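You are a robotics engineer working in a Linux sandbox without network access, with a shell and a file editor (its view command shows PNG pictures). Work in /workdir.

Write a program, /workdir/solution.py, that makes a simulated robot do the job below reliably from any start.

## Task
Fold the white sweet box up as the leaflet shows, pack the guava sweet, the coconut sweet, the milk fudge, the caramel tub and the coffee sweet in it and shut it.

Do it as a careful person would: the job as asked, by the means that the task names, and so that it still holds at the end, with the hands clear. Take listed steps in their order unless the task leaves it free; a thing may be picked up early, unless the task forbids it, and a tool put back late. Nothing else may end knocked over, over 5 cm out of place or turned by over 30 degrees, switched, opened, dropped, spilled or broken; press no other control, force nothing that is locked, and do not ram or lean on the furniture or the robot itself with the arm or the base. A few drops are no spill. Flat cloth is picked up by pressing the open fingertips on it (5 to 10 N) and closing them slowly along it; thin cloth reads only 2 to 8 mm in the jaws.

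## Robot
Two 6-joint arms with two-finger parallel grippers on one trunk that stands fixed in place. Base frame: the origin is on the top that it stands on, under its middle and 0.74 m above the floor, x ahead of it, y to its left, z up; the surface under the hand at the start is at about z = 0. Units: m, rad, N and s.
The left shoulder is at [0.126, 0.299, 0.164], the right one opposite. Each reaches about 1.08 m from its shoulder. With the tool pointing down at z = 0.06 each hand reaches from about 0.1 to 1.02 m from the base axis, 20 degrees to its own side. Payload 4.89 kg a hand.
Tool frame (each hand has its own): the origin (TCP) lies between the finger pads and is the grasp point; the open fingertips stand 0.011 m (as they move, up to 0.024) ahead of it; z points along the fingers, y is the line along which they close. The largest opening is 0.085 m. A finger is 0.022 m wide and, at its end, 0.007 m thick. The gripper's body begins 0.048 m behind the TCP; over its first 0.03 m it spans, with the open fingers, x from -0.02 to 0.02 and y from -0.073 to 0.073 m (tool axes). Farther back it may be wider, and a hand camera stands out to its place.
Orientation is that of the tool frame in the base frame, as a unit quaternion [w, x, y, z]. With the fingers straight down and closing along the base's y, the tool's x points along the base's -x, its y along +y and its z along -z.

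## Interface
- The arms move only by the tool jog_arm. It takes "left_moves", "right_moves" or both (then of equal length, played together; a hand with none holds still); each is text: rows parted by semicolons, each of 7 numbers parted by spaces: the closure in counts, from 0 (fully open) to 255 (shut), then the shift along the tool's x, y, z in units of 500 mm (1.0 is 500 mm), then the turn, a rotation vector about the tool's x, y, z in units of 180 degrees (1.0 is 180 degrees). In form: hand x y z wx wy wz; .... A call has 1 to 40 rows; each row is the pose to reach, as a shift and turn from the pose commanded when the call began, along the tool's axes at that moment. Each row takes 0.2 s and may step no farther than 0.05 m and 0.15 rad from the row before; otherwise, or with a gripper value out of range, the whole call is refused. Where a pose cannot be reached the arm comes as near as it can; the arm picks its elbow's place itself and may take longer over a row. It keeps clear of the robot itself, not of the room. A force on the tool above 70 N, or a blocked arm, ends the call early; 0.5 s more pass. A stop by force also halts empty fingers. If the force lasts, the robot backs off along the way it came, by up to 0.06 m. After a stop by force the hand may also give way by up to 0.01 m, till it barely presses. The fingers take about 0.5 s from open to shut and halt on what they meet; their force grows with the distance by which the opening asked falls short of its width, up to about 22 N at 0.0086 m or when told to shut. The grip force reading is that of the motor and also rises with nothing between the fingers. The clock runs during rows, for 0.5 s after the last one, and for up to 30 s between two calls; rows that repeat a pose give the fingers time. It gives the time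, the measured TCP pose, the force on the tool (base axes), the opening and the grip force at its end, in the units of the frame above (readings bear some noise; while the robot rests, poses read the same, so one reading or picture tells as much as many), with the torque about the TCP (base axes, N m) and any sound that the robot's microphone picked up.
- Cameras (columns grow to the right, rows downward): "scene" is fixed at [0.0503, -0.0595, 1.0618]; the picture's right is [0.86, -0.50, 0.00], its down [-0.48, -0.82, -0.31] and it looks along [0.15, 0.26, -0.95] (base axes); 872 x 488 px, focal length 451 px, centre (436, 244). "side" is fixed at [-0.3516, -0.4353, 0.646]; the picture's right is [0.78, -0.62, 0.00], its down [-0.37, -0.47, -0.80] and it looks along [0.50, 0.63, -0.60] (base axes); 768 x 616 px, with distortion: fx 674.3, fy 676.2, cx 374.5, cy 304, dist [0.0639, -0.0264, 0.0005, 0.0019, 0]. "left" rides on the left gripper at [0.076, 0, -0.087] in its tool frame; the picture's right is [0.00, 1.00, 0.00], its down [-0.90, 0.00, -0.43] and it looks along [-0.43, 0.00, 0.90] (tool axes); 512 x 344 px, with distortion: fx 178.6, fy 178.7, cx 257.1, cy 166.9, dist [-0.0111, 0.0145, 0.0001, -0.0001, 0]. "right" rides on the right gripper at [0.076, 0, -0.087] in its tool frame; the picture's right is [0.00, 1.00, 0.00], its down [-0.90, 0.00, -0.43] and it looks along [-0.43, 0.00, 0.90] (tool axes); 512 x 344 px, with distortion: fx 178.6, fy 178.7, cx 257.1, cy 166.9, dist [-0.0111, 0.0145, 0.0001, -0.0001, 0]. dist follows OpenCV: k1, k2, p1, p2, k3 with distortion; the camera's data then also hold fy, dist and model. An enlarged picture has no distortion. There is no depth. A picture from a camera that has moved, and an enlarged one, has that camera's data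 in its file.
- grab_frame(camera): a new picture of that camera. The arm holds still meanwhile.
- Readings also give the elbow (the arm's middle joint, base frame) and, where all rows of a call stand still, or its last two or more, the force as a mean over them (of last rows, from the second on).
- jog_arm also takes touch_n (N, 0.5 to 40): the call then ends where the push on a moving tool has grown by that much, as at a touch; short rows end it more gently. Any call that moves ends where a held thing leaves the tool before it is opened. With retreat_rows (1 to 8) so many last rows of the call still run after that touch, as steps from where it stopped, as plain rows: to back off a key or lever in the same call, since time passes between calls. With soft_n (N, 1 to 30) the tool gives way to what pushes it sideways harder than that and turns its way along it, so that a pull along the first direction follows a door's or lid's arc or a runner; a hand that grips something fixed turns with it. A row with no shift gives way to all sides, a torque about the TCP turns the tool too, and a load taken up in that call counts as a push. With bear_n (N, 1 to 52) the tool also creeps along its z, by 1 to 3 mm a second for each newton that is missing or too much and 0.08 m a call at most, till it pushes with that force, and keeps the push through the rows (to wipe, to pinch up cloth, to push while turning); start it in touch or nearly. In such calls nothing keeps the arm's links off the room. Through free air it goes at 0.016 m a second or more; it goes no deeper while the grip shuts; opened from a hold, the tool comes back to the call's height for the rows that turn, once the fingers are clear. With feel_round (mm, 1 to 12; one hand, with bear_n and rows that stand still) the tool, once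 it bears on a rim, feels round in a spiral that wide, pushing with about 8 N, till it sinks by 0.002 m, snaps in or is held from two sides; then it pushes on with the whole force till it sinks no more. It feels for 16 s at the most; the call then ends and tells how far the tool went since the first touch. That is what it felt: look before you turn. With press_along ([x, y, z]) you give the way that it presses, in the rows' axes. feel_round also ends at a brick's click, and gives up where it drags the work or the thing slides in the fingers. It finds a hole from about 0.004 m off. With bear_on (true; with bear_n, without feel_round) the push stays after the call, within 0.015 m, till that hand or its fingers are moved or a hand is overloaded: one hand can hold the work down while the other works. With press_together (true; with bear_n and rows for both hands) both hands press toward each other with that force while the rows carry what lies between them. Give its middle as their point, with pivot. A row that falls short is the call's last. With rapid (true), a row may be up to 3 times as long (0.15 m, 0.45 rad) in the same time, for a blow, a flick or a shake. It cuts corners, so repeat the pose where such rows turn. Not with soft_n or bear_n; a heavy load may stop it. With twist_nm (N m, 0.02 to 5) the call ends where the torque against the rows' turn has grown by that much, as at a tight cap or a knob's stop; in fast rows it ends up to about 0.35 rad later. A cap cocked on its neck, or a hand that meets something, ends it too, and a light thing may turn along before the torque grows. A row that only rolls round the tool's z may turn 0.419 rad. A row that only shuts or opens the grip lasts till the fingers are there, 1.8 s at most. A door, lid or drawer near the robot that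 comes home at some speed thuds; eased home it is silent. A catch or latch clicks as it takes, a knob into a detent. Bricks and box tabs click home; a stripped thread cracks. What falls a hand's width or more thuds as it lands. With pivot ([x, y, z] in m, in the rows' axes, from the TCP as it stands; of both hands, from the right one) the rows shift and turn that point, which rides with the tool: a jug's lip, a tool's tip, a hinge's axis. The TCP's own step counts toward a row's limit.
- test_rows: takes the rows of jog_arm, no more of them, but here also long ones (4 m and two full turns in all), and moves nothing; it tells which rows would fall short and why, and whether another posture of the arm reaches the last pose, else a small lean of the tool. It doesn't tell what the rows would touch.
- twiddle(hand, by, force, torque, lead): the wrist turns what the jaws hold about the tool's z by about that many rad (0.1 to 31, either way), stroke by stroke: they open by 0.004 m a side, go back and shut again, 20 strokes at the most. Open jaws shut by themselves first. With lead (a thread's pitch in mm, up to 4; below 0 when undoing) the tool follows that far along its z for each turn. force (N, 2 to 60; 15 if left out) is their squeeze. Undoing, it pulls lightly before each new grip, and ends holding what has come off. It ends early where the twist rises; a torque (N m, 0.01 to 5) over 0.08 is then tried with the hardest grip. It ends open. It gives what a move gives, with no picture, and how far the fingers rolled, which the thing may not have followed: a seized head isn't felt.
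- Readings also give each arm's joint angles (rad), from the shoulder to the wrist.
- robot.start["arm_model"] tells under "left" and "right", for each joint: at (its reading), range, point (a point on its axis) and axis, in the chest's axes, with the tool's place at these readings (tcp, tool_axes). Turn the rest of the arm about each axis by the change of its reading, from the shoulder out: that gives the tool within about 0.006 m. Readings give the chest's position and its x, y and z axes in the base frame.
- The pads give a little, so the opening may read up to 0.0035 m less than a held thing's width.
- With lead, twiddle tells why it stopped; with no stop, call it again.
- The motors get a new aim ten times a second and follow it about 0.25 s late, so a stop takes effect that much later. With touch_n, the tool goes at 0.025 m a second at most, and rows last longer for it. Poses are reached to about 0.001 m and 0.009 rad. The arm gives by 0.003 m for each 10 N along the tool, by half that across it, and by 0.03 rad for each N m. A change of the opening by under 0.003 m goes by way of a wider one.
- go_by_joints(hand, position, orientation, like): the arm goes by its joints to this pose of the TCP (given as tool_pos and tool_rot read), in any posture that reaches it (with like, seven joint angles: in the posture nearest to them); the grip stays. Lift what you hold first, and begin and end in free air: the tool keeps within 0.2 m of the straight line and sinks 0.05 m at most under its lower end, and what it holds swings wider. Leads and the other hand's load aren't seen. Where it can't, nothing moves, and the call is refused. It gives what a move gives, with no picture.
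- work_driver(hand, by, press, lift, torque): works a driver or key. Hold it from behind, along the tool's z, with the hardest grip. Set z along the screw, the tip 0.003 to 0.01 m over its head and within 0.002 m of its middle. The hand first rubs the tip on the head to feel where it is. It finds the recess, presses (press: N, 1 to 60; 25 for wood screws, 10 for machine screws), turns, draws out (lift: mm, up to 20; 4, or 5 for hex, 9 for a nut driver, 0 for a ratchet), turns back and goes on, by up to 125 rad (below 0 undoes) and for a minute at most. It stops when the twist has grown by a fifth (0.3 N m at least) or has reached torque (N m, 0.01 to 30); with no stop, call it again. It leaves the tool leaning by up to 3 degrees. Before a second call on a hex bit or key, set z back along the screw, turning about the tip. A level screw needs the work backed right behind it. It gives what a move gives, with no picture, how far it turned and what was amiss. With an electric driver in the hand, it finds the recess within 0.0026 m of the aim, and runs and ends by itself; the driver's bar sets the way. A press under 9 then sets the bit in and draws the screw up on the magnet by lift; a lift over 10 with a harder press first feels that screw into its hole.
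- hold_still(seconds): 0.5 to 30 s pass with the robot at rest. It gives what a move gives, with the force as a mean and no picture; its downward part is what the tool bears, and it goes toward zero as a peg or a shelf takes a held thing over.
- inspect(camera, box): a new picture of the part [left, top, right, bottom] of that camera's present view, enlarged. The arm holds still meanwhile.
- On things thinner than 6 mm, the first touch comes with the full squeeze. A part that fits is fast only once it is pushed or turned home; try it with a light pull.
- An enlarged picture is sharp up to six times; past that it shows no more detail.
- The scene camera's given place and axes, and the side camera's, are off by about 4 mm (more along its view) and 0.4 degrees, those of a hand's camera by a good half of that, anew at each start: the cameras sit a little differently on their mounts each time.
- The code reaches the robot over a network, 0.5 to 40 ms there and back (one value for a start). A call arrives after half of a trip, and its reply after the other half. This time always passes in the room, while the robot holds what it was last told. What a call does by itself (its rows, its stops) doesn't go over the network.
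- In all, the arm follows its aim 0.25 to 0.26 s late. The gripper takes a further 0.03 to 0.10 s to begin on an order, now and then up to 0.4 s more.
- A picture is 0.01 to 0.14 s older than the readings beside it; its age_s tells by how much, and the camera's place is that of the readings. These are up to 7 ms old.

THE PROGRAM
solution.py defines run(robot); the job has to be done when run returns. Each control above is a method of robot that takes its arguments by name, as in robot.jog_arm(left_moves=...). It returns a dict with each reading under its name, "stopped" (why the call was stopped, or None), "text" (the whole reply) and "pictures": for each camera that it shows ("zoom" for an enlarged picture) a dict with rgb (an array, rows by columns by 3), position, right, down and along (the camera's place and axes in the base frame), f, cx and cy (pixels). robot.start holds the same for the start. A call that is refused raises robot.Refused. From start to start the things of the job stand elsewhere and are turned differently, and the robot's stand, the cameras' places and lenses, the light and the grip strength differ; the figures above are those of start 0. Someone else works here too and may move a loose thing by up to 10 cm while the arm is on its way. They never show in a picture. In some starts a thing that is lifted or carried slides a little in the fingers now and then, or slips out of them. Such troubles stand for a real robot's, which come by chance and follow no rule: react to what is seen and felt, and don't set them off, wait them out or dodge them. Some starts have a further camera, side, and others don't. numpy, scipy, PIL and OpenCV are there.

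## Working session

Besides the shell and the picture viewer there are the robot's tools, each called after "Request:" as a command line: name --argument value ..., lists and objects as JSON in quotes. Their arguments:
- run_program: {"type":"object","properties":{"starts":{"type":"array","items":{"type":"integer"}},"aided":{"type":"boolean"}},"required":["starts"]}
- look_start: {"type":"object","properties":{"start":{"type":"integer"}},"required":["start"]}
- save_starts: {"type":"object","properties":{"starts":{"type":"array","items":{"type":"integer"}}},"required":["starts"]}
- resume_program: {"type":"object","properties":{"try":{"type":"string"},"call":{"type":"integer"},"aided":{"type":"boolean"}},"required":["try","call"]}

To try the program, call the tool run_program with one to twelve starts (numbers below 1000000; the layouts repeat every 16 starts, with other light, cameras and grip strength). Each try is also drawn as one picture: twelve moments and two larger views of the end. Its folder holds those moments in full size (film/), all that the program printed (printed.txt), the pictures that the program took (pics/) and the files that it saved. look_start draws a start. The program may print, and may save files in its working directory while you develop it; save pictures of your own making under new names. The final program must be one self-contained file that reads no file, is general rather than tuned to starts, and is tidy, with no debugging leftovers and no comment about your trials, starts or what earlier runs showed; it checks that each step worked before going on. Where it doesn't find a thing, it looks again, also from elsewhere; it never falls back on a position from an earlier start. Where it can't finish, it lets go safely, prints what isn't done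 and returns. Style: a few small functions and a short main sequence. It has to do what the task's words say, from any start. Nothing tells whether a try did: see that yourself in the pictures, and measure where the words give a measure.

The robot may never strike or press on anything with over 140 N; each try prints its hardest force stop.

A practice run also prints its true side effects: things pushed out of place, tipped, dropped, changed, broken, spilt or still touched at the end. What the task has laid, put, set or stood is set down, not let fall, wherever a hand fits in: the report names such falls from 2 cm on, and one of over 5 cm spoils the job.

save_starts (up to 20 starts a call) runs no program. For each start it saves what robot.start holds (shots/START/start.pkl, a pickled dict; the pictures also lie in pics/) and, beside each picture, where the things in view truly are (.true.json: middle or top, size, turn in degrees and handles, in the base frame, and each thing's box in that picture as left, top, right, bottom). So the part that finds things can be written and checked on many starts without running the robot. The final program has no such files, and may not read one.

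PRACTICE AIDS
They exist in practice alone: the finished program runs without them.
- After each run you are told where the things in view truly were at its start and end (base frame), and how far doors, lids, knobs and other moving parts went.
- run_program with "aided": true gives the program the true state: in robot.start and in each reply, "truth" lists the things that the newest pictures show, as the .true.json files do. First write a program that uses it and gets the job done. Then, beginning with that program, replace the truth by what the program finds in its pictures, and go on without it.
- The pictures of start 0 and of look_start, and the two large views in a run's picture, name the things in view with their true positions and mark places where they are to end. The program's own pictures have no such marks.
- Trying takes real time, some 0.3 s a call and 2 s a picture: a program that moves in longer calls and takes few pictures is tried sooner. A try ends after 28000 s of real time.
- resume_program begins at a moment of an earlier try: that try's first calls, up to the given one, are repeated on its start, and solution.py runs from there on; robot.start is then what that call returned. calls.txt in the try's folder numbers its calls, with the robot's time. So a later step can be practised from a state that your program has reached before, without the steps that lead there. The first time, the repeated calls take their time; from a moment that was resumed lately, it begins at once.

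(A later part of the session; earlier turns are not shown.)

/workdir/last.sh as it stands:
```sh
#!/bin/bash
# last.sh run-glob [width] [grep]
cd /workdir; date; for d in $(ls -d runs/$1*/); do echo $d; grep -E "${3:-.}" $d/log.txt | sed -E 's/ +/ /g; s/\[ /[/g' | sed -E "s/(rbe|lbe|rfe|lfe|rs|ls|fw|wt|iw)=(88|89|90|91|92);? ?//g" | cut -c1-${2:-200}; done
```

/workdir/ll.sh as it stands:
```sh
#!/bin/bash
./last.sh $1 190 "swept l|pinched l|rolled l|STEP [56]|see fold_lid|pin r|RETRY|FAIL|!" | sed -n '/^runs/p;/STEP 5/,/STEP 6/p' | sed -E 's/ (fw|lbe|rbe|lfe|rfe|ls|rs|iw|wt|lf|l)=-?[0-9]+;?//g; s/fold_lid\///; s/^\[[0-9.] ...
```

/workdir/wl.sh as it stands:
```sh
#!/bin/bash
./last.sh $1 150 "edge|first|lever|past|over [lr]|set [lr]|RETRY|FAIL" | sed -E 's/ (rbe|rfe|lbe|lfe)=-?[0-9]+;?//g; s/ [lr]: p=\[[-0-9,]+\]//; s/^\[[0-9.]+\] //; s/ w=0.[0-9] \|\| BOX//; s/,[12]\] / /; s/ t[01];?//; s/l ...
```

Request:
run_program --starts '[305,330,332,29]' --aided true

```text
start 305: the program ran to its end; ended at 416 s after 203 calls; force stops 0; side effects: none; picture: runs/083_start305/film.png
truly, at the start (base frame, m): white sweet box middle [0.097, 0.189, 0.002], turned 177.0 degrees; guava sweet middle [0.315, 0.298, 0.018], turned -89.0 degrees; white sweet box inside top [0.097, 0.188, 0.003], turned 177.0 degrees; coconut sweet middle [0.311, 0.208, 0.018], turned -93.0 degrees; milk fudge middle [0.307, 0.118, 0.018], turned -99.0 degrees; caramel tub middle [0.302, 0.028, 0.018], turned -93.0 degrees; coffee sweet middle [0.298, -0.062, 0.018], turned -90.0 degrees; sweet box leaflet middle [0.509, 0.083, 0.133], turned -88.0 degrees; yellow face cloth middle [0.356, 0.613, 0.02], its own corners [[0.258, 0.627, 0.003], [0.335, 0.556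, 0.003], [0.529, 0.632, 0.003], [0.325, 0.723, 0.005]], 34% lying open; sweets board middle [0.307, 0.118, 0.005], turned -93.0 degrees
truly, at the end (base frame, m): white sweet box middle [0.029, 0.213, 0.002], turned 87.0 degrees; guava sweet middle [0.315, 0.298, 0.018], turned -89.0 degrees; white sweet box inside top [0.027, 0.213, 0.003], turned 87.0 degrees; coconut sweet middle [0.311, 0.208, 0.018], turned -93.0 degrees; milk fudge middle [0.307, 0.118, 0.018], turned -99.0 degrees; caramel tub middle [0.302, 0.028, 0.018], turned -93.0 degrees; coffee sweet middle [0.298, -0.062, 0.018], turned -90.0 degrees; white sweet box wall top middle [0.11, 0.209, 0.051], turned to 86.9 degrees (shut 90.0, open 0.0); white sweet box inner wall middle [0.106, 0.209, 0.027], turned to 92.2 degrees (shut 90.0, open 0.0); white sweet box front wall middle [0.113, 0.209, 0.026], turned to 89.4 degrees (shut 90.0, open 0.0); white sweet box left front ear middle [0.107, 0.147, 0.026], turned to 89.6 degrees (shut 90.0, open 0.0); white sweet box left side middle [0.024, 0.122, 0.026], turned to 90.1 degrees (shut 90.0, open 0.0); white sweet box right front ear middle [0.113, 0.271, 0.026], turned to 89.6 degrees (shut 90.0, open 0.0); white sweet box right side middle [0.033, 0.304, 0.026], turned to 90.1 degrees (shut 90.0, open 0.0); white sweet box left back ear middle [-0.054, 0.153, 0.026], turned to 91.0 degrees (shut 90.0, open 0.0); white sweet box right back ear middle [-0.048, 0.281, 0.026], turned to 90.4 degrees (shut 90.0, open 0.0)
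truly, parts that move: white sweet box left lid wing turns from 90 (shut) to 0 (open) degrees: 0 at the start, 0 to 172 on the way, 102.2 at the end; white sweet box lid flap turns from 90 (shut) to 0 (open) degrees: 0 at the start, -37.7 to 99.1 on the way, 55.4 at the end; white sweet box lid turns from 90 (shut) to 0 (open) degrees: 0 at the start, -1.5 to 7.2 on the way, 4.6 at the end; white sweet box left back ear turns from 90 (shut) to 0 (open) degrees: 0 at the start, -78.7 to 172 on the way, 91 at the end; white sweet box left side turns from 90 (shut) to 0 (open) degrees: 0 at the start, 0 to 160.9 on the way, 90.1 at the end; white sweet box left front ear turns from 90 (shut) to 0 (open) degrees: -0 at the start, -78.7 to 172 on the way, 89.6 at the end; white sweet box front wall turns from 90 (shut) to 0 (open) degrees: -0 at the start, -0.1 to 90.6 on the way, 89.4 at the end; white sweet box back wall turns from 90 (shut) to 0 (open) degrees: -0 at the start, -1.5 to 90.5 on the way, 90.5 at the end
The box is folded, packed and shut.

start 330: the program ran to its end; ended at 426 s after 208 calls; force stops 0; side effects: none; picture: runs/083_start330/film.png
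truly, at the start (base frame, m): white sweet box middle [0.114, 0.175, 0.002], turned 179.0 degrees; guava sweet middle [0.315, 0.35, 0.018], turned -86.0 degrees; white sweet box inside top [0.114, 0.173, 0.003], turned 179.0 degrees; coconut sweet middle [0.315, 0.26, 0.018], turned -90.0 degrees; milk fudge middle [0.315, 0.17, 0.018], turned -96.0 degrees; caramel tub middle [0.315, 0.08, 0.018], turned -90.0 degrees; coffee sweet middle [0.315, -0.01, 0.018], turned -87.0 degrees; sweet box leaflet middle [0.511, 0.136, 0.133], turned -93.0 degrees; yellow face cloth middle [0.356, 0.663, 0.02], its own corners [[0.258, 0.677, 0.003], [0.335, 0.606, 0.003], [0.529, 0.682, 0.003], [0.325, 0.773, 0.005]], 34% lying open; sweets board middle [0.315, 0.17, 0.005], turned -90.0 degrees; white sweet box left back ear middle [0.228, 0.065, 0.002], turned to 0.0 degrees (shut 90.0, open 0.0); white sweet box left side middle [0.23, 0.173, 0.002], turned to 0.0 degrees (shut 90.0, open 0.0); white sweet box left lid wing middle [0.217, -0.042, 0.002], turned to 0.0 degrees (shut 90.0, open 0.0); white sweet box left front ear middle [0.231, 0.283, 0.002], turned to -0.0 degrees (shut 90.0, open 0.0); white sweet box inner wall middle [0.116, 0.339, 0.002], turned to 0.0 degrees (shut 90.0, open 0.0); white sweet box back wall middle [0.112, 0.066, 0.002], turned to -0.0 degrees (shut 90.0, open 0.0)
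truly, at the end (base frame, m): white sweet box middle [0.028, 0.213, 0.002], turned 88.0 degrees; guava sweet middle [0.315, 0.35, 0.018], turned -86.0 degrees; white sweet box inside top [0.026, 0.213, 0.003], turned 88.0 degrees; coconut sweet middle [0.315, 0.26, 0.018], turned -90.0 degrees; milk fudge middle [0.315, 0.17, 0.018], turned -96.0 degrees; caramel tub middle [0.315, 0.08, 0.018], turned -90.0 degrees; coffee sweet middle [0.315, -0.01, 0.018], turned -87.0 degrees; white sweet box wall top middle [0.109, 0.21, 0.051], turned to 87.8 degrees (shut 90.0, open 0.0); white sweet box inner wall middle [0.105, 0.21, 0.027], turned to 91.4 degrees (shut 90.0, open 0.0); white sweet box front wall middle [0.112, 0.209, 0.026], turned to 89.4 degrees (shut 90.0, open 0.0); white sweet box left front ear middle [0.106, 0.147, 0.026], turned to 89.6 degrees (shut 90.0, open 0.0); white sweet box left side middle [0.024, 0.122, 0.026], turned to 90.1 degrees (shut 90.0, open 0.0); white sweet box right side middle [0.031, 0.304, 0.026], turned to 90.1 degrees (shut 90.0, open 0.0); white sweet box left back ear middle [-0.055, 0.152, 0.026], turned to 91.6 degrees (shut 90.0, open 0.0); white sweet box right back ear middle [-0.05, 0.28, 0.026], turned to 91.1 degrees (shut 90.0, open 0.0); white sweet box back wall middle [-0.076, 0.217, 0.017], turned to 37.9 degrees (shut 90.0, open 0.0)
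truly, parts that move: white sweet box left back ear turns from 90 (shut) to 0 (open) degrees: 0 at the start, -78.8 to 172 on the way, 91.6 at the end; white sweet box left side turns from 90 (shut) to 0 (open) degrees: 0 at the start, 0 to 161.3 on the way, 90.1 at the end; white sweet box left lid wing turns from 90 (shut) to 0 (open) degrees: 0 at the start, 0 to 172 on the way, 102.2 at the end; white sweet box left front ear turns from 90 (shut) to 0 (open) degrees: -0 at the start, -78.8 to 172 on the way, 89.6 at the end; white sweet box inner wall turns from 90 (shut) to 0 (open) degrees: 0 at the start, 0 to 109 on the way, 91.4 at the end; white sweet box back wall turns from 90 (shut) to 0 (open) degrees: -0 at the start, -0.5 to 90.2 on the way, 37.9 at the end; white sweet box lid flap turns from 90 (shut) to 0 (open) degrees: 0 at the start, -38.8 to 99.7 on the way, 55.8 at the end; white sweet box lid turns from 90 (shut) to 0 (open) degrees: 0 at the start, -1.6 to 2.9 on the way, 2.9 at the end
The box is folded, packed and shut.

start 332: the program ran to its end; ended at 428 s after 206 calls; force stops 0; side effects: none; picture: runs/083_start332/film.png
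truly, at the start (base frame, m): white sweet box middle [0.085, 0.176, 0.002], turned -179.0 degrees; guava sweet middle [0.299, 0.297, 0.018], turned -86.0 degrees; white sweet box inside top [0.085, 0.175, 0.003], turned -179.0 degrees; coconut sweet middle [0.299, 0.207, 0.018], turned -90.0 degrees; milk fudge middle [0.298, 0.117, 0.018], turned -96.0 degrees; caramel tub middle [0.298, 0.027, 0.018], turned -90.0 degrees; coffee sweet middle [0.298, -0.063, 0.018], turned -87.0 degrees; sweet box leaflet middle [0.513, 0.045, 0.133], turned -73.0 degrees; sweets board middle [0.298, 0.117, 0.005], turned -90.0 degrees; white sweet box left back ear middle [0.203, 0.07, 0.002], turned to 0.0 degrees (shut 90.0, open 0.0); yellow face cloth middle [0.356, 0.613, 0.02], its own corners [[0.258, 0.627, 0.003], [0.335, 0.555, 0.003], [0.529, 0.632, 0.003], [0.325, 0.723, 0.005]], 34% lying open; white sweet box left lid wing middle [0.195, -0.037, 0.002], turned to 0.0 degrees (shut 90.0, open 0.0); white sweet box left side middle [0.202, 0.178, 0.002], turned to 0.0 degrees (shut 90.0, open 0.0); white sweet box left front ear middle [0.2, 0.288, 0.002], turned to -0.0 degrees (shut 90.0, open 0.0); white sweet box back wall middle [0.087, 0.068, 0.002], turned to -0.0 degrees (shut 90.0, open 0.0); white sweet box lid middle [0.089, -0.036, 0.002], turned to 0.0 degrees (shut 90.0, open 0.0)
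truly, at the end (base frame, m): white sweet box middle [0.028, 0.213, 0.002], turned 87.0 degrees; guava sweet middle [0.299, 0.297, 0.018], turned -86.0 degrees; white sweet box inside top [0.026, 0.213, 0.003], turned 87.0 degrees; coconut sweet middle [0.299, 0.207, 0.018], turned -90.0 degrees; milk fudge middle [0.298, 0.117, 0.018], turned -96.0 degrees; caramel tub middle [0.298, 0.027, 0.018], turned -90.0 degrees; coffee sweet middle [0.298, -0.063, 0.018], turned -87.0 degrees; white sweet box wall top middle [0.109, 0.209, 0.051], turned to 87.2 degrees (shut 90.0, open 0.0); white sweet box inner wall middle [0.105, 0.209, 0.027], turned to 91.9 degrees (shut 90.0, open 0.0); white sweet box front wall middle [0.112, 0.209, 0.026], turned to 89.4 degrees (shut 90.0, open 0.0); white sweet box left front ear middle [0.106, 0.147, 0.026], turned to 89.6 degrees (shut 90.0, open 0.0); white sweet box left side middle [0.023, 0.122, 0.026], turned to 90.2 degrees (shut 90.0, open 0.0); white sweet box right side middle [0.033, 0.305, 0.026], turned to 90.2 degrees (shut 90.0, open 0.0); white sweet box left back ear middle [-0.055, 0.154, 0.026], turned to 92.6 degrees (shut 90.0, open 0.0); white sweet box right back ear middle [-0.048, 0.281, 0.026], turned to 92.8 degrees (shut 90.0, open 0.0); white sweet box back wall middle [-0.076, 0.219, 0.016], turned to 34.5 degrees (shut 90.0, open 0.0)
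truly, parts that move: white sweet box left back ear turns from 90 (shut) to 0 (open) degrees: 0 at the start, -78.9 to 172 on the way, 92.6 at the end; white sweet box left lid wing turns from 90 (shut) to 0 (open) degrees: 0 at the start, 0 to 172 on the way, 102.1 at the end; white sweet box left side turns from 90 (shut) to 0 (open) degrees: 0 at the start, 0 to 161.2 on the way, 90.2 at the end; white sweet box left front ear turns from 90 (shut) to 0 (open) degrees: -0 at the start, -78.9 to 172 on the way, 89.6 at the end; white sweet box back wall turns from 90 (shut) to 0 (open) degrees: -0 at the start, -0.7 to 87 on the way, 34.5 at the end; white sweet box lid turns from 90 (shut) to 0 (open) degrees: 0 at the start, -1.6 to 7.5 on the way, 5.8 at the end; white sweet box lid flap turns from 90 (shut) to 0 (open) degrees: 0 at the start, -39.8 to 99 on the way, 55.4 at the end; white sweet box front wall turns from 90 (shut) to 0 (open) degrees: -0 at the start, -0 to 90.6 on the way, 89.4 at the end
The box is folded, packed and shut.

start 29: the program ran to its end; ended at 414 s after 198 calls; force stops 0; side effects: none; picture: runs/083_start29/film.png
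truly, at the start (base frame, m): white sweet box middle [0.032, 0.201, 0.002], turned 156.0 degrees; guava sweet middle [0.243, 0.108, 0.018], turned 90.0 degrees; white sweet box inside top [0.031, 0.199, 0.003], turned 156.0 degrees; coconut sweet middle [0.249, 0.198, 0.018], turned 86.0 degrees; milk fudge middle [0.255, 0.288, 0.018], turned 80.0 degrees; caramel tub middle [0.261, 0.378, 0.018], turned 86.0 degrees; coffee sweet middle [0.267, 0.468, 0.018], turned 89.0 degrees; sweet box leaflet middle [0.444, 0.213, 0.133], turned -87.0 degrees; yellow face cloth middle [0.306, 0.663, 0.02], its own corners [[0.208, 0.677, 0.003], [0.285, 0.605, 0.003], [0.479, 0.682, 0.003], [0.275, 0.773, 0.005]], 34% lying open; sweets board middle [0.255, 0.288, 0.005], turned 86.0 degrees; white sweet box left side middle [0.138, 0.153, 0.002], turned to 0.0 degrees (shut 90.0, open 0.0); white sweet box left front ear middle [0.183, 0.253, 0.002], turned to -0.0 degrees (shut 90.0, open 0.0)
truly, at the end (base frame, m): white sweet box middle [0.028, 0.213, 0.002], turned 87.0 degrees; guava sweet middle [0.243, 0.108, 0.018], turned 90.0 degrees; white sweet box inside top [0.027, 0.213, 0.003], turned 87.0 degrees; coconut sweet middle [0.249, 0.198, 0.018], turned 86.0 degrees; milk fudge middle [0.255, 0.288, 0.018], turned 80.0 degrees; caramel tub middle [0.261, 0.378, 0.018], turned 86.0 degrees; coffee sweet middle [0.267, 0.468, 0.018], turned 89.0 degrees; white sweet box wall top middle [0.109, 0.209, 0.051], turned to 87.9 degrees (shut 90.0, open 0.0); white sweet box inner wall middle [0.106, 0.209, 0.027], turned to 91.3 degrees (shut 90.0, open 0.0); white sweet box front wall middle [0.113, 0.208, 0.026], turned to 89.4 degrees (shut 90.0, open 0.0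); white sweet box left front ear middle [0.106, 0.146, 0.026], turned to 89.6 degrees (shut 90.0, open 0.0); white sweet box left side middle [0.023, 0.122, 0.026], turned to 90.1 degrees (shut 90.0, open 0.0); white sweet box right front ear middle [0.113, 0.271, 0.026], turned to 89.6 degrees (shut 90.0, open 0.0); white sweet box right side middle [0.034, 0.304, 0.026], turned to 90.1 degrees (shut 90.0, open 0.0); white sweet box left back ear middle [-0.055, 0.154, 0.026], turned to 91.9 degrees (shut 90.0, open 0.0); white sweet box right back ear middle [-0.048, 0.282, 0.026], turned to 90.7 degrees (shut 90.0, open 0.0)
truly, parts that move: white sweet box left side turns from 90 (shut) to 0 (open) degrees: 0 at the start, 0 to 161.3 on the way, 90.1 at the end; white sweet box left front ear turns from 90 (shut) to 0 (open) degrees: -0 at the start, -78.9 to 172 on the way, 89.6 at the end; white sweet box left lid wing turns from 90 (shut) to 0 (open) degrees: 0 at the start, 0 to 172 on the way, 102.2 at the end; white sweet box left back ear turns from 90 (shut) to 0 (open) degrees: 0 at the start, -78.9 to 172 on the way, 91.9 at the end; white sweet box front wall turns from 90 (shut) to 0 (open) degrees: -0 at the start, -0 to 90.6 on the way, 89.4 at the end; white sweet box wall top turns from 90 (shut) to 0 (open) degrees: -0 at the start, -0 to 97.5 on the way, 87.9 at the end; white sweet box inner wall turns from 90 (shut) to 0 (open) degrees: -0 at the start, -0 to 109.1 on the way, 91.3 at the end; white sweet box back wall turns from 90 (shut) to 0 (open) degrees: -0 at the start, -0.3 to 90.6 on the way, 90.6 at the end
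The box is folded, packed and shut.
```

```bash
cd /workdir && ./wl.sh 083 | cut -c1-620; ./ll.sh 083 | grep -E "runs|pin r|swept|pinched|RETRY|FAIL|keep_str" | sed -E 's/p=\[[-0-9,]+\] //; s/see turn_in_wing\///; s/\|\| BOX//'
```

```text
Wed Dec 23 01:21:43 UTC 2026
runs/083_start29/
edge 1.8 r -1.5 f 10.6 z -0.3|first [-8.9,4.2,1.0] [24,169 -26 rs=31|L12 3.0 [-13.0,6.0,1.5] [24,169 -26 rs=6|L16 3.0 [-14.3,6.5,2.9] [24,169 -26 rs=10|L22 2.9 [-13.8,5.8,3.3] [24,169 -26 rs=16|L30 2.9 [-14.8,8.0,4.0] [25,169 -26 rs=24|L40 2.5 [-16.2,9.4,6.7] [25,169 -26 rs=34|L50 1.8 [-13.5,11.6,11.1] [25,169 -26 rs=45|L60 1.3 [-8.4,10.4,12.0] [25,169 -26 rs=56|L72 1.3 [-6.1,7.1,15.6] [25,169 -26 rs=72|past [-0.6,0.1,10.5] [25,169 -26 rs=114|over [-16.8,11.5,26.3] [25,169 -26 rs=162|set [-0.7,-0.3,0.3] [25,169 -26 rs=95
edge -0.6 r -3.0 f 9.3 z -0.3|first [10.0,-3.1,0.6] [24,174 0 ls=32; |L12 3.0 [11.9,-1.2,2.5] [24,174 0 ls=6; |L16 3.0 [11.3,0.0,2.5] [24,174 0 ls=10; |L22 3.0 [14.3,-2.5,2.4] [24,174 0 ls=15; |L30 3.0 [15.3,-4.4,4.0] [24,174 0 ls=24; |L40 2.9 [15.7,-4.9,4.5] [24,174 0 ls=34; |L50 2.8 [13.3,-5.0,5.8] [24,174 0 ls=46; |L60 2.8 [11.2,-4.7,10.4] [24,174 0 ls=57; |L72 2.8 [8.9,-6.0,12.6] [24,174 0 ls=72; |past [-1.8,-1.3,13.0] [24,174 0 ls=113; |over [10.9,-1.3,21.6] [24,174 0 ls=161; |set [-0.1,-0.7,-1.3] [24,174 0 ls=95; 
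edge -1.1 r -3.1 f 6.4 z -0.9
runs/083_start305/
edge -0.6 r -3.4 f 11.2 z -2.7|first [-9.2,3.9,0.1] [31,193 -1 rs=32|L12 3.0 [-21.4,3.9,4.8] [33,193 -1 rs=6|L16 1.7 [-17.6,5.2,4.6] [33,193 -1 rs=10|L22 1.2 [-15.8,3.9,3.9] [33,193 -1 rs=16|L30 1.0 [-16.9,1.7,5.0] [33,193 -1 rs=25|L40 0.6 [-16.3,3.6,7.4] [33,193 -1 rs=35|L50 0.4 [-13.2,6.3,9.2] [33,193 -1 rs=48|L60 0.4 [-11.3,4.1,10.9] [33,193 -1 rs=59|L72 0.4 [-8.2,4.7,14.1] [33,193 -1 rs=71|past [2.5,4.0,16.3] [33,193 -1 rs=110|over [-14.0,2.5,22.8] [33,193 -1 rs=161|set [0.5,-0.9,0.5] [33,194 -1 rs=95
edge 2.0 r -1.5 f 12.3 z -1.5|first [11.5,-1.6,1.0] [31,172 0 ls=30; |L12 3.0 [10.8,-2.5,2.6] [31,172 0 ls=6; |L16 3.0 [11.5,-2.5,1.1] [31,172 0 ls=11; |L22 3.0 [12.6,-2.4,1.6] [31,172 0 ls=17; |L30 3.0 [13.4,-1.6,3.4] [31,172 0 ls=25; |L40 3.0 [14.1,-5.9,5.9] [31,172 0 ls=35; |L50 3.0 [13.1,-5.6,7.5] [31,172 0 ls=46; |L60 3.0 [10.6,-5.3,10.9] [31,172 0 ls=59; |L72 3.0 [6.9,-6.8,11.0] [31,172 0 ls=74; |past [-0.6,-2.4,11.8] [31,172 0 ls=112; |over [10.9,-5.9,16.6] [31,172 0 ls=160; |set [-0.4,-1.1,0.2] [31,172 0 ls=94; 
edge 1.1 r -1.5 f 7.5 z -0.9
runs/083_start330/
edge 1.8 r -1.5 f 12.8 z -2.7|first [-11.0,3.2,0.7] [32,197 1 rs=33|L12 3.0 [-19.6,3.5,4.4] [34,197 1 rs=8|L16 2.1 [-18.9,3.7,3.3] [34,197 1 rs=12|L22 1.3 [-16.9,3.0,4.5] [34,197 1 rs=18|L30 1.0 [-14.2,1.1,3.9] [34,197 1 rs=26|L40 1.0 [-16.5,2.9,8.0] [35,198 1 rs=37|L50 0.7 [-14.6,5.2,9.3] [35,198 1 rs=47|L60 0.7 [-11.0,2.4,8.9] [35,198 1 rs=57|L72 0.7 [-9.7,4.5,12.7] [35,198 1 rs=70|past [2.5,5.1,20.3] [35,198 1 rs=108|over [-9.2,5.8,22.9] [35,198 1 rs=161|set [0.2,0.7,-0.7] [34,198 1 rs=95
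edge -0.5 r -3.7 f 10.3 z -0.9|first [10.5,-2.0,2.1] [31,174 0 ls=31; |L12 3.0 [8.7,-1.8,1.7] [31,174 0 ls=6; |L16 3.0 [9.0,-0.5,2.2] [31,174 0 ls=9; |L22 3.0 [10.0,0.3,1.4] [31,174 0 ls=15; |L30 3.0 [12.5,-3.1,0.9] [30,174 0 ls=24; |L40 3.0 [12.7,-1.3,2.9] [30,174 0 ls=33; |L50 3.0 [12.4,-1.1,6.6] [30,174 0 ls=45; |L60 3.0 [10.5,-3.3,8.5] [30,174 0 ls=56; |L72 3.0 [8.6,-3.6,10.9] [30,174 0 ls=71; |past [-2.9,-1.2,17.0] [30,174 0 ls=113; |over [14.6,-4.3,21.2] [30,174 0 ls=161; |set [-0.3,0.3,-0.1] [30,174 0 ls=95; 
edge -1.1 r -3.0 f 7.3 z -0.9
runs/083_start332/
edge -1.4 r -4.3 f 9.7 z -2.7|first [-10.3,3.4,1.7] [31,198 2 rs=31|L12 3.0 [-21.2,3.0,3.7] [34,198 2 rs=8|L16 1.8 [-15.2,4.0,2.9] [34,198 2 rs=11|L22 1.8 [-16.7,2.4,3.8] [34,198 2 rs=17|L30 1.5 [-17.8,5.5,5.4] [34,198 2 rs=26|L40 1.0 [-17.7,4.6,7.3] [34,198 2 rs=36|L50 0.5 [-14.6,5.0,8.4] [34,198 2 rs=47|L60 0.5 [-12.5,4.5,12.6] [34,198 2 rs=58|L72 0.5 [-8.8,6.3,13.5] [34,198 2 rs=70|past [1.7,6.2,20.4] [34,198 2 rs=108|over [-14.0,4.3,24.4] [34,198 2 rs=161|set [-0.6,0.0,0.6] [34,198 2 rs=95
edge 1.4 r -1.5 f 8.9 z -0.3|first [12.2,-1.8,1.5] [30,173 0 ls=30; |L12 3.0 [11.5,-2.8,2.4] [30,173 0 ls=6; |L16 3.0 [11.4,0.5,1.8] [30,173 0 ls=10; |L22 3.0 [11.6,-2.0,1.2] [30,173 0 ls=15; |L30 3.0 [13.8,-1.2,1.8] [30,173 0 ls=24; |L40 3.0 [16.2,-4.6,4.5] [30,173 0 ls=34; |L50 2.8 [12.2,-4.6,7.2] [30,173 0 ls=45; |L60 2.8 [12.5,-6.2,10.4] [30,173 0 ls=56; |L72 2.8 [8.4,-7.5,13.9] [30,173 0 ls=72; |past [-1.2,-2.2,13.8] [30,173 0 ls=112; |over [7.9,-5.8,22.2] [30,173 0 ls=161; |set [0.6,-0.7,-0.1] [30,173 0 ls=95; 
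edge 0.2 r -2.6 f 8.1 z -0.3|
runs/083_start29/
pin r: F=[4.4,-6.8,35.2] w=74.3  [31,211,1] -93 t0; 
see keep_straight [31,210,-93] d0.9 q0.98 n254 err [1.2,-1.1,0.2]
swept l: F=[-0.3,5.3,0.4] w=17.9  [29,211,1] -92 t0; rlw=153; 
pinched l: F=[0.9,1.2,0.1] w=7.0  [29,211,1] -93 t0; rlw=172; 
keep_straight [30,211,-92] d0.9 q0.98 n203 err [1.0,-0.6,1.2]
swept l: F=[-1.4,-5.3,0.2] w=18.6  [28,214,1] -93 t0; llw=142; 
pinched l: F=[-2.7,-3.1,1.9] w=5.7  [29,214,1] -94 t0; llw=172; 
keep_straight [28,214,-93] d1.1 q0.90 n174 err [-1.2,0.0,0.3]
runs/083_start305/
runs/083_start305/
pin r: F=[0.2,-2.9,8.4] w=0.0  [97,189,2] -3 t0
pin r: F=[7.1,-8.8,28.1] w=0.0  [30,191,2] 0 t0
pin r: F=[4.7,-3.8,17.6] w=0.0  [31,173,2] 0 t0; 
swept l: F=[0.6,0.2,1.0] w=52.1  [31,175,2] -1 t0; 
pinched l: F=[0.4,0.1,-0.3] w=8.1  [31,175,2] -1 t0; 
swept l: F=[-0.6,0.2,-0.1] w=52.2  [33,170,2] 2 t0; 
pinched l: F=[1.6,1.7,-0.1] w=8.7  [33,170,2] 2 t0; 
pin r: F=[5.1,-4.4,36.6] w=73.2  [31,210,2] -92 t0;
see keep_straight [28,214,-92] d1.0 q0.98 n187 err [-0.9,2.8,0.7]
swept l: F=[0.6,4.3,-0.9] w=18.7  [29,211,1] -92 t0; rlw=147;
pinched l: F=[0.2,1.7,-0.3] w=6.2  [29,211,1] -92 t0; rlw=172;
keep_straight [28,215,-91] d1.1 q0.81 n122 err [-1.1,4.2,0.6]
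swept l: F=[-0.2,-5.6,1.0] w=18.4  [29,213,1] -93 t0; llw=150;
pinched l: F=[0.1,-0.3,-0.6] w=6.9  [29,213,1] -93 t0; llw=172;
keep_straight [29,214,-94] d1.1 q0.84 n172 err [0.3,0.5,-1.0]
runs/083_start330/
runs/083_start330/
pin r: F=[0.8,-4.0,8.8] w=0.0  [114,175,2] -1 t0
pin r: F=[1.5,-1.1,11.3] w=0.0  [45,191,2] 1 t0
pin r: F=[3.8,-11.8,31.6] w=0.0  [31,195,2] 1 t0
pin r: F=[3.6,-6.5,23.6] w=0.0  [32,174,2] 0 t0; 
swept l: F=[0.1,-0.5,0.4] w=51.9  [32,175,2] 0 t0; 
pinched l: F=[-3.5,-1.2,1.2] w=7.9  [32,175,2] 0 t0; 
swept l: F=[0.7,1.2,-0.2] w=52.3  [32,175,2] 0 t0; 
pinched l: F=[-0.9,1.5,0.7] w=8.8  [32,175,2] 0 t0; 
pin r: F=[6.1,-4.5,34.7] w=73.8  [31,211,2] -93 t0; 
see keep_straight [30,211,-93] d0.9 q0.99 n225 err [0.6,-0.5,0.4]
swept l: F=[-0.5,1.2,0.1] w=19.8  [28,211,1] -92 t0; rlw=150; 
pinched l: F=[-0.5,0.8,1.3] w=6.9  [28,212,1] -92 t0; rlw=172; 
keep_straight [28,213,-91] d1.0 q0.99 n191 err [0.2,1.0,1.6]
swept l: F=[-0.9,-3.9,0.9] w=18.3  [28,213,1] -92 t0; llw=150; 
pinched l: F=[-1.5,-2.7,1.2] w=6.7  [28,213,1] -92 t0; llw=172; 
keep_straight [28,213,-92] d1.1 q0.98 n196 err [-0.5,-0.3,0.0]
runs/083_start332/
runs/083_start332/
pin r: F=[0.5,-1.1,10.3] w=0.0  [85,177,2] 1 t0
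pin r: F=[1.4,-3.5,10.4] w=0.0  [39,193,2] 2 t0
pin r: F=[5.3,-9.4,31.1] w=0.0  [31,197,2] 3 t0
pin r: F=[4.3,-5.9,22.9] w=0.0  [31,173,2] 0 t0; 
swept l: F=[0.9,0.3,0.1] w=52.2  [30,175,2] 0 t0;
pinched l: F=[3.3,1.0,0.9] w=8.3  [30,175,2] -1 t0; 
swept l: F=[0.2,0.6,0.3] w=52.2  [30,175,2] 0 t0;
pinched l: F=[5.7,-0.8,0.3] w=8.6  [29,175,2] 0 t0; 
pin r: F=[4.6,-5.3,35.0] w=75.1  [30,210,2] -93 t0;
see keep_straight [28,211,-93] d1.0 q0.98 n222 err [-0.7,0.3,0.5]
swept l: F=[0.4,5.0,0.5] w=18.5  [28,211,1] -92 t0; rlw=151;
pinched l: F=[1.1,-1.3,-0.1] w=6.9  [28,211,1] -93 t0; rlw=172;
keep_straight [27,214,-92] d1.1 q0.98 n195 err [-1.0,1.9,1.0]
swept l: F=[-0.9,-4.8,0.0] w=19.3  [28,213,1] -93 t0; llw=149;
pinched l: F=[-1.0,-1.0,1.2] w=6.9  [28,213,1] -93 t0; llw=172;
keep_straight [28,215,-93] d1.1 q0.97 n206 err [0.0,2.5,0.4]
```

```bash
cd /workdir; ls; cat final.sh exp.sh; ls src; wc -l src/*
```

```text
__pycache__
dev
exp.sh
final.sh
last.sh
ll.sh
old
pics
pk.sh
runs
shots
solution.py
src
start0
wl.sh
#!/bin/bash
cd /workdir; cat src/a_core.py src/b_see.py src/b_vote.py src/b_watch.py src/c_fold.py src/d_pack.py src/e_main.py | grep -v '# dev$' > solution.py; python3 -m py_compile solution.py && wc -l solution.py
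#!/bin/bash
cd /workdir; cat src/a_core.py src/b_see.py src/b_vote.py src/b_watch.py src/c_fold.py src/d_pack.py src/e_main.py src/z_dev.py $1 > solution.py; python3 -m py_compile solution.py && echo built
a_core.py
b_see.py
b_vote.py
b_watch.py
c_fold.py
d_pack.py
e_main.py
z_dev.py
  203 src/a_core.py
  161 src/b_see.py
   89 src/b_vote.py
   61 src/b_watch.py
  405 src/c_fold.py
  189 src/d_pack.py
  296 src/e_main.py
   83 src/z_dev.py
 1487 total
```

```bash
cd /workdir; cat src/a_core.py src/b_see.py
```

```text
"""Fold the sweet box as its leaflet shows, pack the five sweets in it and shut it.

The box's own frame has its origin in the middle of the base, x across the side walls and
y toward the front wall. Lengths within a Frame are in mm, all angles in degrees.
"""
import re

import cv2
import numpy as np
from scipy.spatial.transform import Rotation

HANDS = LEFT, RIGHT = "left", "right"
OTHER = {LEFT: RIGHT, RIGHT: LEFT}
SIDE = {LEFT: -1, RIGHT: 1}         # the side wall that each hand works on
UP = np.array([0.0, 0.0, 1.0])
DOWN = np.diag([-1.0, 1.0, -1.0])   # tool axes with the fingers straight down
STAY = None                         # a waypoint that repeats the one before


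class Failed(Exception):
    """A step did not come out as it should."""


def require(condition, trouble):
    if not condition:
        raise Failed(trouble)


# ---------------------------------------------------------------- poses

def about(axis, degrees):
    return Rotation.from_euler(axis, degrees, degrees=True).as_matrix()


def sin(degrees):
    return np.sin(np.radians(degrees))


def cos(degrees):
    return np.cos(np.radians(degrees))


def tip_reach(gap):
    """How far (m) the fingertips stand ahead of the TCP with the jaws gap mm apart."""
    return (np.sqrt(57.5 ** 2 - (gap / 2 - 5.7) ** 2) - 33.5) / 1000


def closure(gap):
    return int(np.clip(round(255 * (1 - gap / 85)), 0, 255))


def jaws(tips, along, across, gap=0):
    """The waypoint with the fingertips' middle at tips, pointing along, closing across."""
    axes = np.column_stack([np.cross(across, along), across, along])
    return tips - along * tip_reach(gap), axes, closure(gap)


def opened(pose, gap):
    return pose[0], pose[1], closure(gap)


def shut(pose):
    return opened(pose, 0)


def shifted(pose, by):
    return pose[0] + by, pose[1], pose[2]


class Frame:
    """A level frame on the table. Its origin and the points that it gives are in m."""

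    def __init__(self, x, y, yaw):
        self.x, self.y, self.yaw, self.place = x, y, yaw, np.array([x, y, yaw], float)
        self.origin, self.axes = np.array([x, y, 0]) / 1000, about("z", yaw)

    def point(self, *mm):
        return self.origin + self.axes @ mm / 1000

    def local(self, point):
        return (point - self.origin) @ self.axes * 1000

    def moved(self, x, y, yaw=0):
        return Frame(*self.point(x, y, 0)[:2] * 1000, self.yaw + yaw)

    def distance(self, other):
        return np.hypot(self.x - other.x, self.y - other.y)

    def tool(self, x, y, z, yaw=0, lean_x=0, lean_y=0, gap=0):
        """Fingers down with their lowest corner at z, the wrist leaning toward +x and +y."""
        lean = Rotation.from_rotvec(np.radians([-lean_y, lean_x, 0])).as_matrix()
        axes = self.axes @ lean @ about("z", yaw) @ DOWN
        corner = 11 * abs(axes[2, 0]) + 4.2 * abs(axes[2, 1])
        return jaws(self.point(x, y, z + corner), axes[:, 2], axes[:, 1], gap)


TABLE = Frame(0, 0, 0)


# ---------------------------------------------------------------- moving

def rows_through(start, way, step, turn):
    """Cut a list of waypoints into rows that the arm accepts."""
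    rows = []
    for goal in way:
        goal = start if goal is STAY else goal
        shift = goal[0] - start[0]
        swing = Rotation.from_matrix(start[1].T @ goal[1]).as_rotvec()
        count = max(1, int(np.ceil(max(np.linalg.norm(shift) / step, np.linalg.norm(swing) / turn) - 1e-6)))
        rows += [(start[0] + shift * k, start[1] @ Rotation.from_rotvec(swing * k).as_matrix(), goal[2])
                 for k in np.arange(1, count + 1) / count]
        start = goal
    return rows


class Arms:
    """Moves the hands through waypoints (position, axes, closure) in the base frame.

    After mirror() the hands swap their names and y its sign, in readings and moves alike.
    """

    def __init__(self, robot):
        self.robot, self.now, self.heard = robot, robot.start, ""
        self.real, self.flip = {hand: hand for hand in HANDS}, np.ones(3)
        self.goal = {hand: (*self.pose(hand), closure(self.gap(hand))) for hand in HANDS}
        self.aim = dict(self.goal)      # what the robot holds; a stop parts it from the goal
        restore(self)  # dev

    def mirror(self):
        self.real, self.flip = OTHER, np.array([1, -1, 1])
        self.goal = {OTHER[hand]: (*self.reflect(position, axes), grip) for hand, (position, axes, grip) in self.goal.items()}
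        self.aim = dict(self.goal)

    def reflect(self, position, axes):
        return position * self.flip, axes * np.outer(self.flip, self.flip)

    def reading(self, hand, name):
        return np.array(self.now[f"{self.real[hand]}_{name}"])

    def pose(self, hand):
        return self.reflect(self.reading(hand, "tool_pos"), Rotation.from_quat(np.roll(self.reading(hand, "tool_rot"), -1)).as_matrix())

    def gap(self, hand):
        return self.reading(hand, "grip_width") * 1000

    def force(self, hand):
        return self.reading(hand, "contact_force") * self.flip

    def tips(self, hand):
        position, axes = self.pose(hand)
        return position + axes[:, 2] * tip_reach(self.gap(hand))

    def wait(self, seconds):
        self.now = self.robot.hold_still(seconds=seconds)

    def rise(self, hand, mm=85):
        self.go(hand, shifted(self.goal[hand], UP * mm / 1000))

    def withdraw(self, hand):
        """Lower a load till it rests, let go, and draw the hand back along its fingers."""
        while self.goal[hand][2] == closure(0) and self.gap(hand) > 30 and self.force(hand)[2] < 2 and self.tips(hand)[2] > 0.008:
            self.rise(hand, -4)
        pose = opened(self.goal[hand], self.gap(hand) + 20)
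        self.go(hand, *[shifted(pose, -pose[1][:, 2] * mm / 1000) for mm in (3, 3, 3, 85)], step=0.02)

    def go(self, hand, *way, step=0.04, turn=0.13):
        """Card that springs off a finger ends a call as a lost load does: the rest is then sent anew."""
        rows = rows_through(self.aim[hand], way, step, turn)
        for _ in range(len(rows) // 40 + 6):
            done = self.play(hand, rows[:40])
            rows = rows_through(self.aim[hand], rows[done:], 0.045, 0.145)
            if not rows:
                return
        raise Failed(f"the {self.real[hand]} hand keeps being stopped")

    def text(self, hand, rows):
        position, axes = self.aim[hand][:2]
        lines = []
        for row in rows:
            shift, swing = self.reflect((row[0] - position) @ axes, axes.T @ row[1])
            numbers = np.r_[shift / 0.5, Rotation.from_matrix(swing).as_rotvec() / np.pi]
            lines.append(f"{row[2]} " + " ".join(f"{n:.6f}" for n in numbers))
        return ";".join(lines)

    def play(self, hand, rows):
        """Send one call, and give the number of rows that it finished."""
        moves, other = {hand: rows}, OTHER[hand]
        if self.aim[other] is not self.goal[other]:
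            moves[other] = [self.goal[other]] * len(rows)
        self.now = self.robot.jog_arm(**{self.real[h] + "_moves": self.text(h, moves[h]) for h in moves})
        self.heard += " ".join(re.findall(r"heard:.*", self.now["text"]))
        for h in moves:
            self.aim[h] = self.goal[h] = moves[h][-1]
        stop, short = self.now["stopped"], "out of reach" in self.now["text"]
        if stop or short:
            self.aim.update({h: (*self.pose(h), self.goal[h][2]) for h in (HANDS if stop else [hand])})
        keep(self)  # dev
        arrived = len(rows_through(self.aim[hand], rows[-1:], 0.004, 0.03)) == 1
        if short and not arrived or stop and "left the tool" not in stop:
            self.goal = dict(self.aim)
            raise Failed(stop or f"the {self.real[hand]} hand cannot reach its place")
        row = re.search(r"row (\d+)", stop or "")
        return int(row[1]) - 1 if row else len(rows)


# ---------------------------------------------------------------- the blank

def symmetric(*half):
    return [*half, *[(-x, y) for x, y in half[::-1]]]


def blank_panels():
    """name: (parent, nearest point of its hinge line, corners), in mm on the flat blank."""
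    panels = {"base": (None, (0, 1), symmetric((91.5, -84), (91.5, 84))),
              "front": ("base", (0, 84), symmetric((93, 84), (93, 135))),
              "rim": ("front", (0, 135), symmetric((88, 135), (88, 140.5))),
              "inner": ("rim", (0, 140.5), symmetric((88, 140.5), (85, 188))),
              "back": ("base", (0, -84), symmetric((92, -84), (92, -133))),
              "lid": ("back", (0, -133), symmetric((88, -133), (88, -291))),
              "flap": ("lid", (0, -291), symmetric((83, -291), (71, -332)))}
    for side in (-1, 1):
        wall = ("wall", side)
        half = {wall: ("base", (91.5, 0), [(91.5, -81), (140.5, -81), (140.5, 81), (91.5, 81)]),
                ("tab", side): ("inner", (0, 188), [(31, 188), (33, 191), (65, 191), (67, 188)]),
                ("wing", side): ("lid", (88, 0), [(88, -140), (98, -143), (112, -158), (128.5, -184), (128.5, -268), (88, -284)])}
        for end, tip in ((-1, 136.5), (1, 142)):
            corners = [(94.5, 81), (94.5, tip), (128, tip), (138.5, tip - 20), (138.5, 81)]
            half["ear", side, end] = (wall, (0, end * 81), np.multiply(corners, (1, end)))
        panels.update({name: (parent, np.multiply(hinge, (side, 1)), np.multiply(corners, (side, 1)))
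                       for name, (parent, hinge, corners) in half.items()})
    return panels


def along_outline(corners, spacing):
    """Evenly spaced points on a polygon, with the direction of its side at each."""
    points, directions = [], []
    for start, end in zip(np.array(corners, float), np.roll(corners, -1, axis=0)):
        length = np.linalg.norm(end - start)
        count = max(1, round(length / spacing))
        points += [start + (end - start) * (k + 0.5) / count for k in range(count)]
        directions += [(end - start) / length] * count
    return np.array(points), np.array(directions)


PANELS = blank_panels()
EDGES = np.array([[index, *point, z, *(point + direction), z]
                  for index, (_, _, corners) in enumerate(PANELS.values())
                  for point, direction in zip(*along_outline(corners, 4)) for z in (-1.5, 1.5)])


def fold_up(state, panel, points):
    """Where points of the flat blank lie for a state (x, y, yaw, and each panel's angle)."""
    turns, shifts = {None: about("z", state[2])}, {None: np.array([state[0], state[1], 1.5])}
    for (name, (parent, hinge, _)), angle in zip(PANELS.items(), state[3:]):
        hinge = np.array([*hinge, 0.0])
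        turn = cv2.Rodrigues(np.array([hinge[1], -hinge[0], 0]) * np.radians(angle) / np.hypot(*hinge[:2]))[0]
        turns[name], shifts[name] = turns[parent] @ turn, shifts[parent] + turns[parent] @ (hinge - turn @ hinge)
    turns, shifts = (np.array([table[name] for name in PANELS])[np.asarray(panel, int)] for table in (turns, shifts))
    return ((turns @ points[..., None])[..., 0] + shifts) / 1000


# ---------------------------------------------------------------- pictures

def ramp(values, low, high):
    return np.clip((values - low) / (high - low), 0, 1)


def sample(image, pixels):
    pixels = np.clip(pixels, -9, 9999).astype(np.float32)
    rows = pixels.reshape(-1, pixels.shape[-2], 2)
    return cv2.remap(image, rows, None, cv2.INTER_LINEAR, borderValue=np.nan).reshape(pixels.shape[:-1])


def colour_cast(picture):
    """The shift of the log colours under which the picture's brighter half holds most grey and most wood."""
    logs = np.log(picture["rgb"][::3, ::3].reshape(-1, 3) + 8.0)
    tints, wood = (logs - logs[:, 1:2])[logs[:, 1] > np.median(logs[:, 1])], np.array([0.13, 0, -0.25])

    def near(tint, within=0.05):
        return tints[np.abs(tints - tint).max(axis=1) < within]

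    casts = np.array([(red, 0, blue) for red in range(-8, 9) for blue in range(-8, 9)]) / 40
    cast = max(casts, key=lambda cast: len(near(cast)) * len(near(cast + wood)))
    return np.median(near(cast + wood, 0.1), axis=0) - wood


class View:
    """A picture without distortion and colour cast; mount is its camera's shift (mm) and turn."""

    def __init__(self, picture, flip, cast, hand=None, mount=np.zeros(6)):
        self.hand, self.mount, self.position = hand, mount, picture["position"] * flip
        self.axes = np.column_stack([picture[name] * flip for name in ("right", "down", "along")])
        self.lens = np.array([[picture["f"], 0, picture["cx"] - 0.5],
                              [0, picture.get("fy", picture["f"]), picture["cy"] - 0.5], [0, 0, 1]])
        rgb = cv2.undistort(picture["rgb"].astype(np.float32), self.lens, np.array(picture.get("dist", np.zeros(5))))
        self.red, self.green, self.blue = cv2.split(np.float32(np.log(cv2.GaussianBlur(rgb, (0, 0), 0.6) + 8) - cast))
        self.wood = ramp(self.red - self.blue, 0.04, 0.32)

    def pixels(self, points):
        local = ((points - self.position) @ self.axes - self.mount[:3] / 1000) @ cv2.Rodrigues(np.radians(self.mount[3:]))[0]
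        return local @ self.lens[:2].T / np.maximum(local[..., 2:], 0.01)


def silhouette(view, state):
    """The rows of EDGES that bound the box in this view, their pixels and the outward normals."""
    points, ahead = (view.pixels(fold_up(state, EDGES[:, 0], EDGES[:, k:k + 3])) for k in (1, 4))
    cover = np.zeros(np.multiply(view.wood.shape, 3), np.float32)
    for index, (_, _, corners) in enumerate(PANELS.values()):
        slab = np.array([(x, y, z) for x, y in corners for z in (-1.5, 1.5)])
        hull = cv2.convexHull(np.int32(np.round(3 * view.pixels(fold_up(state, [index], slab)))))
        cv2.fillConvexPoly(cover, hull, 1)
    normals = (ahead - points) @ [[0, 1], [-1, 0]]
    normals /= np.linalg.norm(normals, axis=1, keepdims=True) + 1e-9
    normals *= np.where(sample(cover, 3 * (points + 2 * normals)) > 0.5, -1, 1)[:, None]
    inside, beside, outside = (sample(cover, 3 * (points + k * normals)) for k in (-2, 0.8, 3))
    bounding = (inside > 0.5) & (beside < 0.5) & (outside < 0.5)
    return EDGES[bounding], points[bounding], normals[bounding]


def match_edges(view, state, reach):
    """For each point of the silhouette, the nearest step from card to wood within reach pixels."""
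    edges, points, normals = silhouette(view, state)
    if not len(edges):
        return edges, points, normals, 0
    offsets = np.arange(-reach - 2, reach + 2.1, 0.5)
    lines = points[:, None] + offsets[:, None] * normals[:, None]
    wood, light = sample(view.wood, lines), sample(view.green, lines)
    step = (wood[:, 8:] - wood[:, :-8] > 0.55) & (light[:, :-8] > np.maximum(light[:, 8:] - 0.35, 4.2))
    crossing = step & (wood[:, 4:-4] <= 0.5) & (wood[:, 5:-3] > 0.5)
    with np.errstate(all="ignore"):
        places = np.where(crossing, offsets[4:-4] + 0.5 * (0.5 - wood[:, 4:-4]) / (wood[:, 5:-3] - wood[:, 4:-4]), np.inf)
    place = places[np.arange(len(places)), np.abs(places).argmin(axis=1)]
    found = np.isfinite(place)
    bare = np.sum(sample(view.wood, points - 2.5 * normals) > 0.7)
    return edges[found], points[found] + place[found, None] * normals[found], normals[found], bare


def fit_box(views, state, spread, mount_spread=np.zeros(6)):
    """Fit the state and the views' mounts to the views; the spreads say how well they are known.

    Gives the state, or None if it stays uncertain or much of its outline lies on bare wood.
    """
    size, mounts = len(state), {view.hand: view.mount for view in views}
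    prior, spread = np.hstack([state, *mounts.values()]), np.hstack([spread, *[mount_spread] * len(mounts)])
    guess, free = prior.copy(), np.flatnonzero(spread)

    def misses(vector):
        for view in views:
            view.mount = vector[size:].reshape(-1, 6)[list(mounts).index(view.hand)]
        return np.concatenate([((view.pixels(fold_up(vector[:size], edges[:, 0], edges[:, 1:4])) - pixels) * normals).sum(axis=1)
                               for view, (edges, pixels, normals, _) in zip(views, matches)])

    for reach in (12, 10, 8, 6, 4, 3, 2, 2, 2):
        matches = [match_edges(view, guess[:size], reach) for view in views]
        miss = misses(guess)
        slopes = np.column_stack([(misses(guess + 0.01 * np.eye(len(guess))[k]) - miss) / 0.01 for k in free])
        weighted = slopes.T / (1 + (3 * miss / reach) ** 2) ** 2 / (reach / 2) ** 2
        covariance = np.linalg.inv(weighted @ slopes + np.diag(spread[free] ** -2.0))
        guess[free] -= covariance @ (weighted @ miss + (guess - prior)[free] / spread[free] ** 2)
        miss = misses(guess)
    doubt = np.max(np.sqrt(np.diag(covariance)[:3]) * (1, 1, 2))
    agreement = len(miss) / (1 + len(miss) + sum(match[3] for match in matches))
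    FIT[:] = doubt, agreement, len(miss)  # dev
    return guess[:size] if doubt < 2 and agreement > 0.8 else None
```

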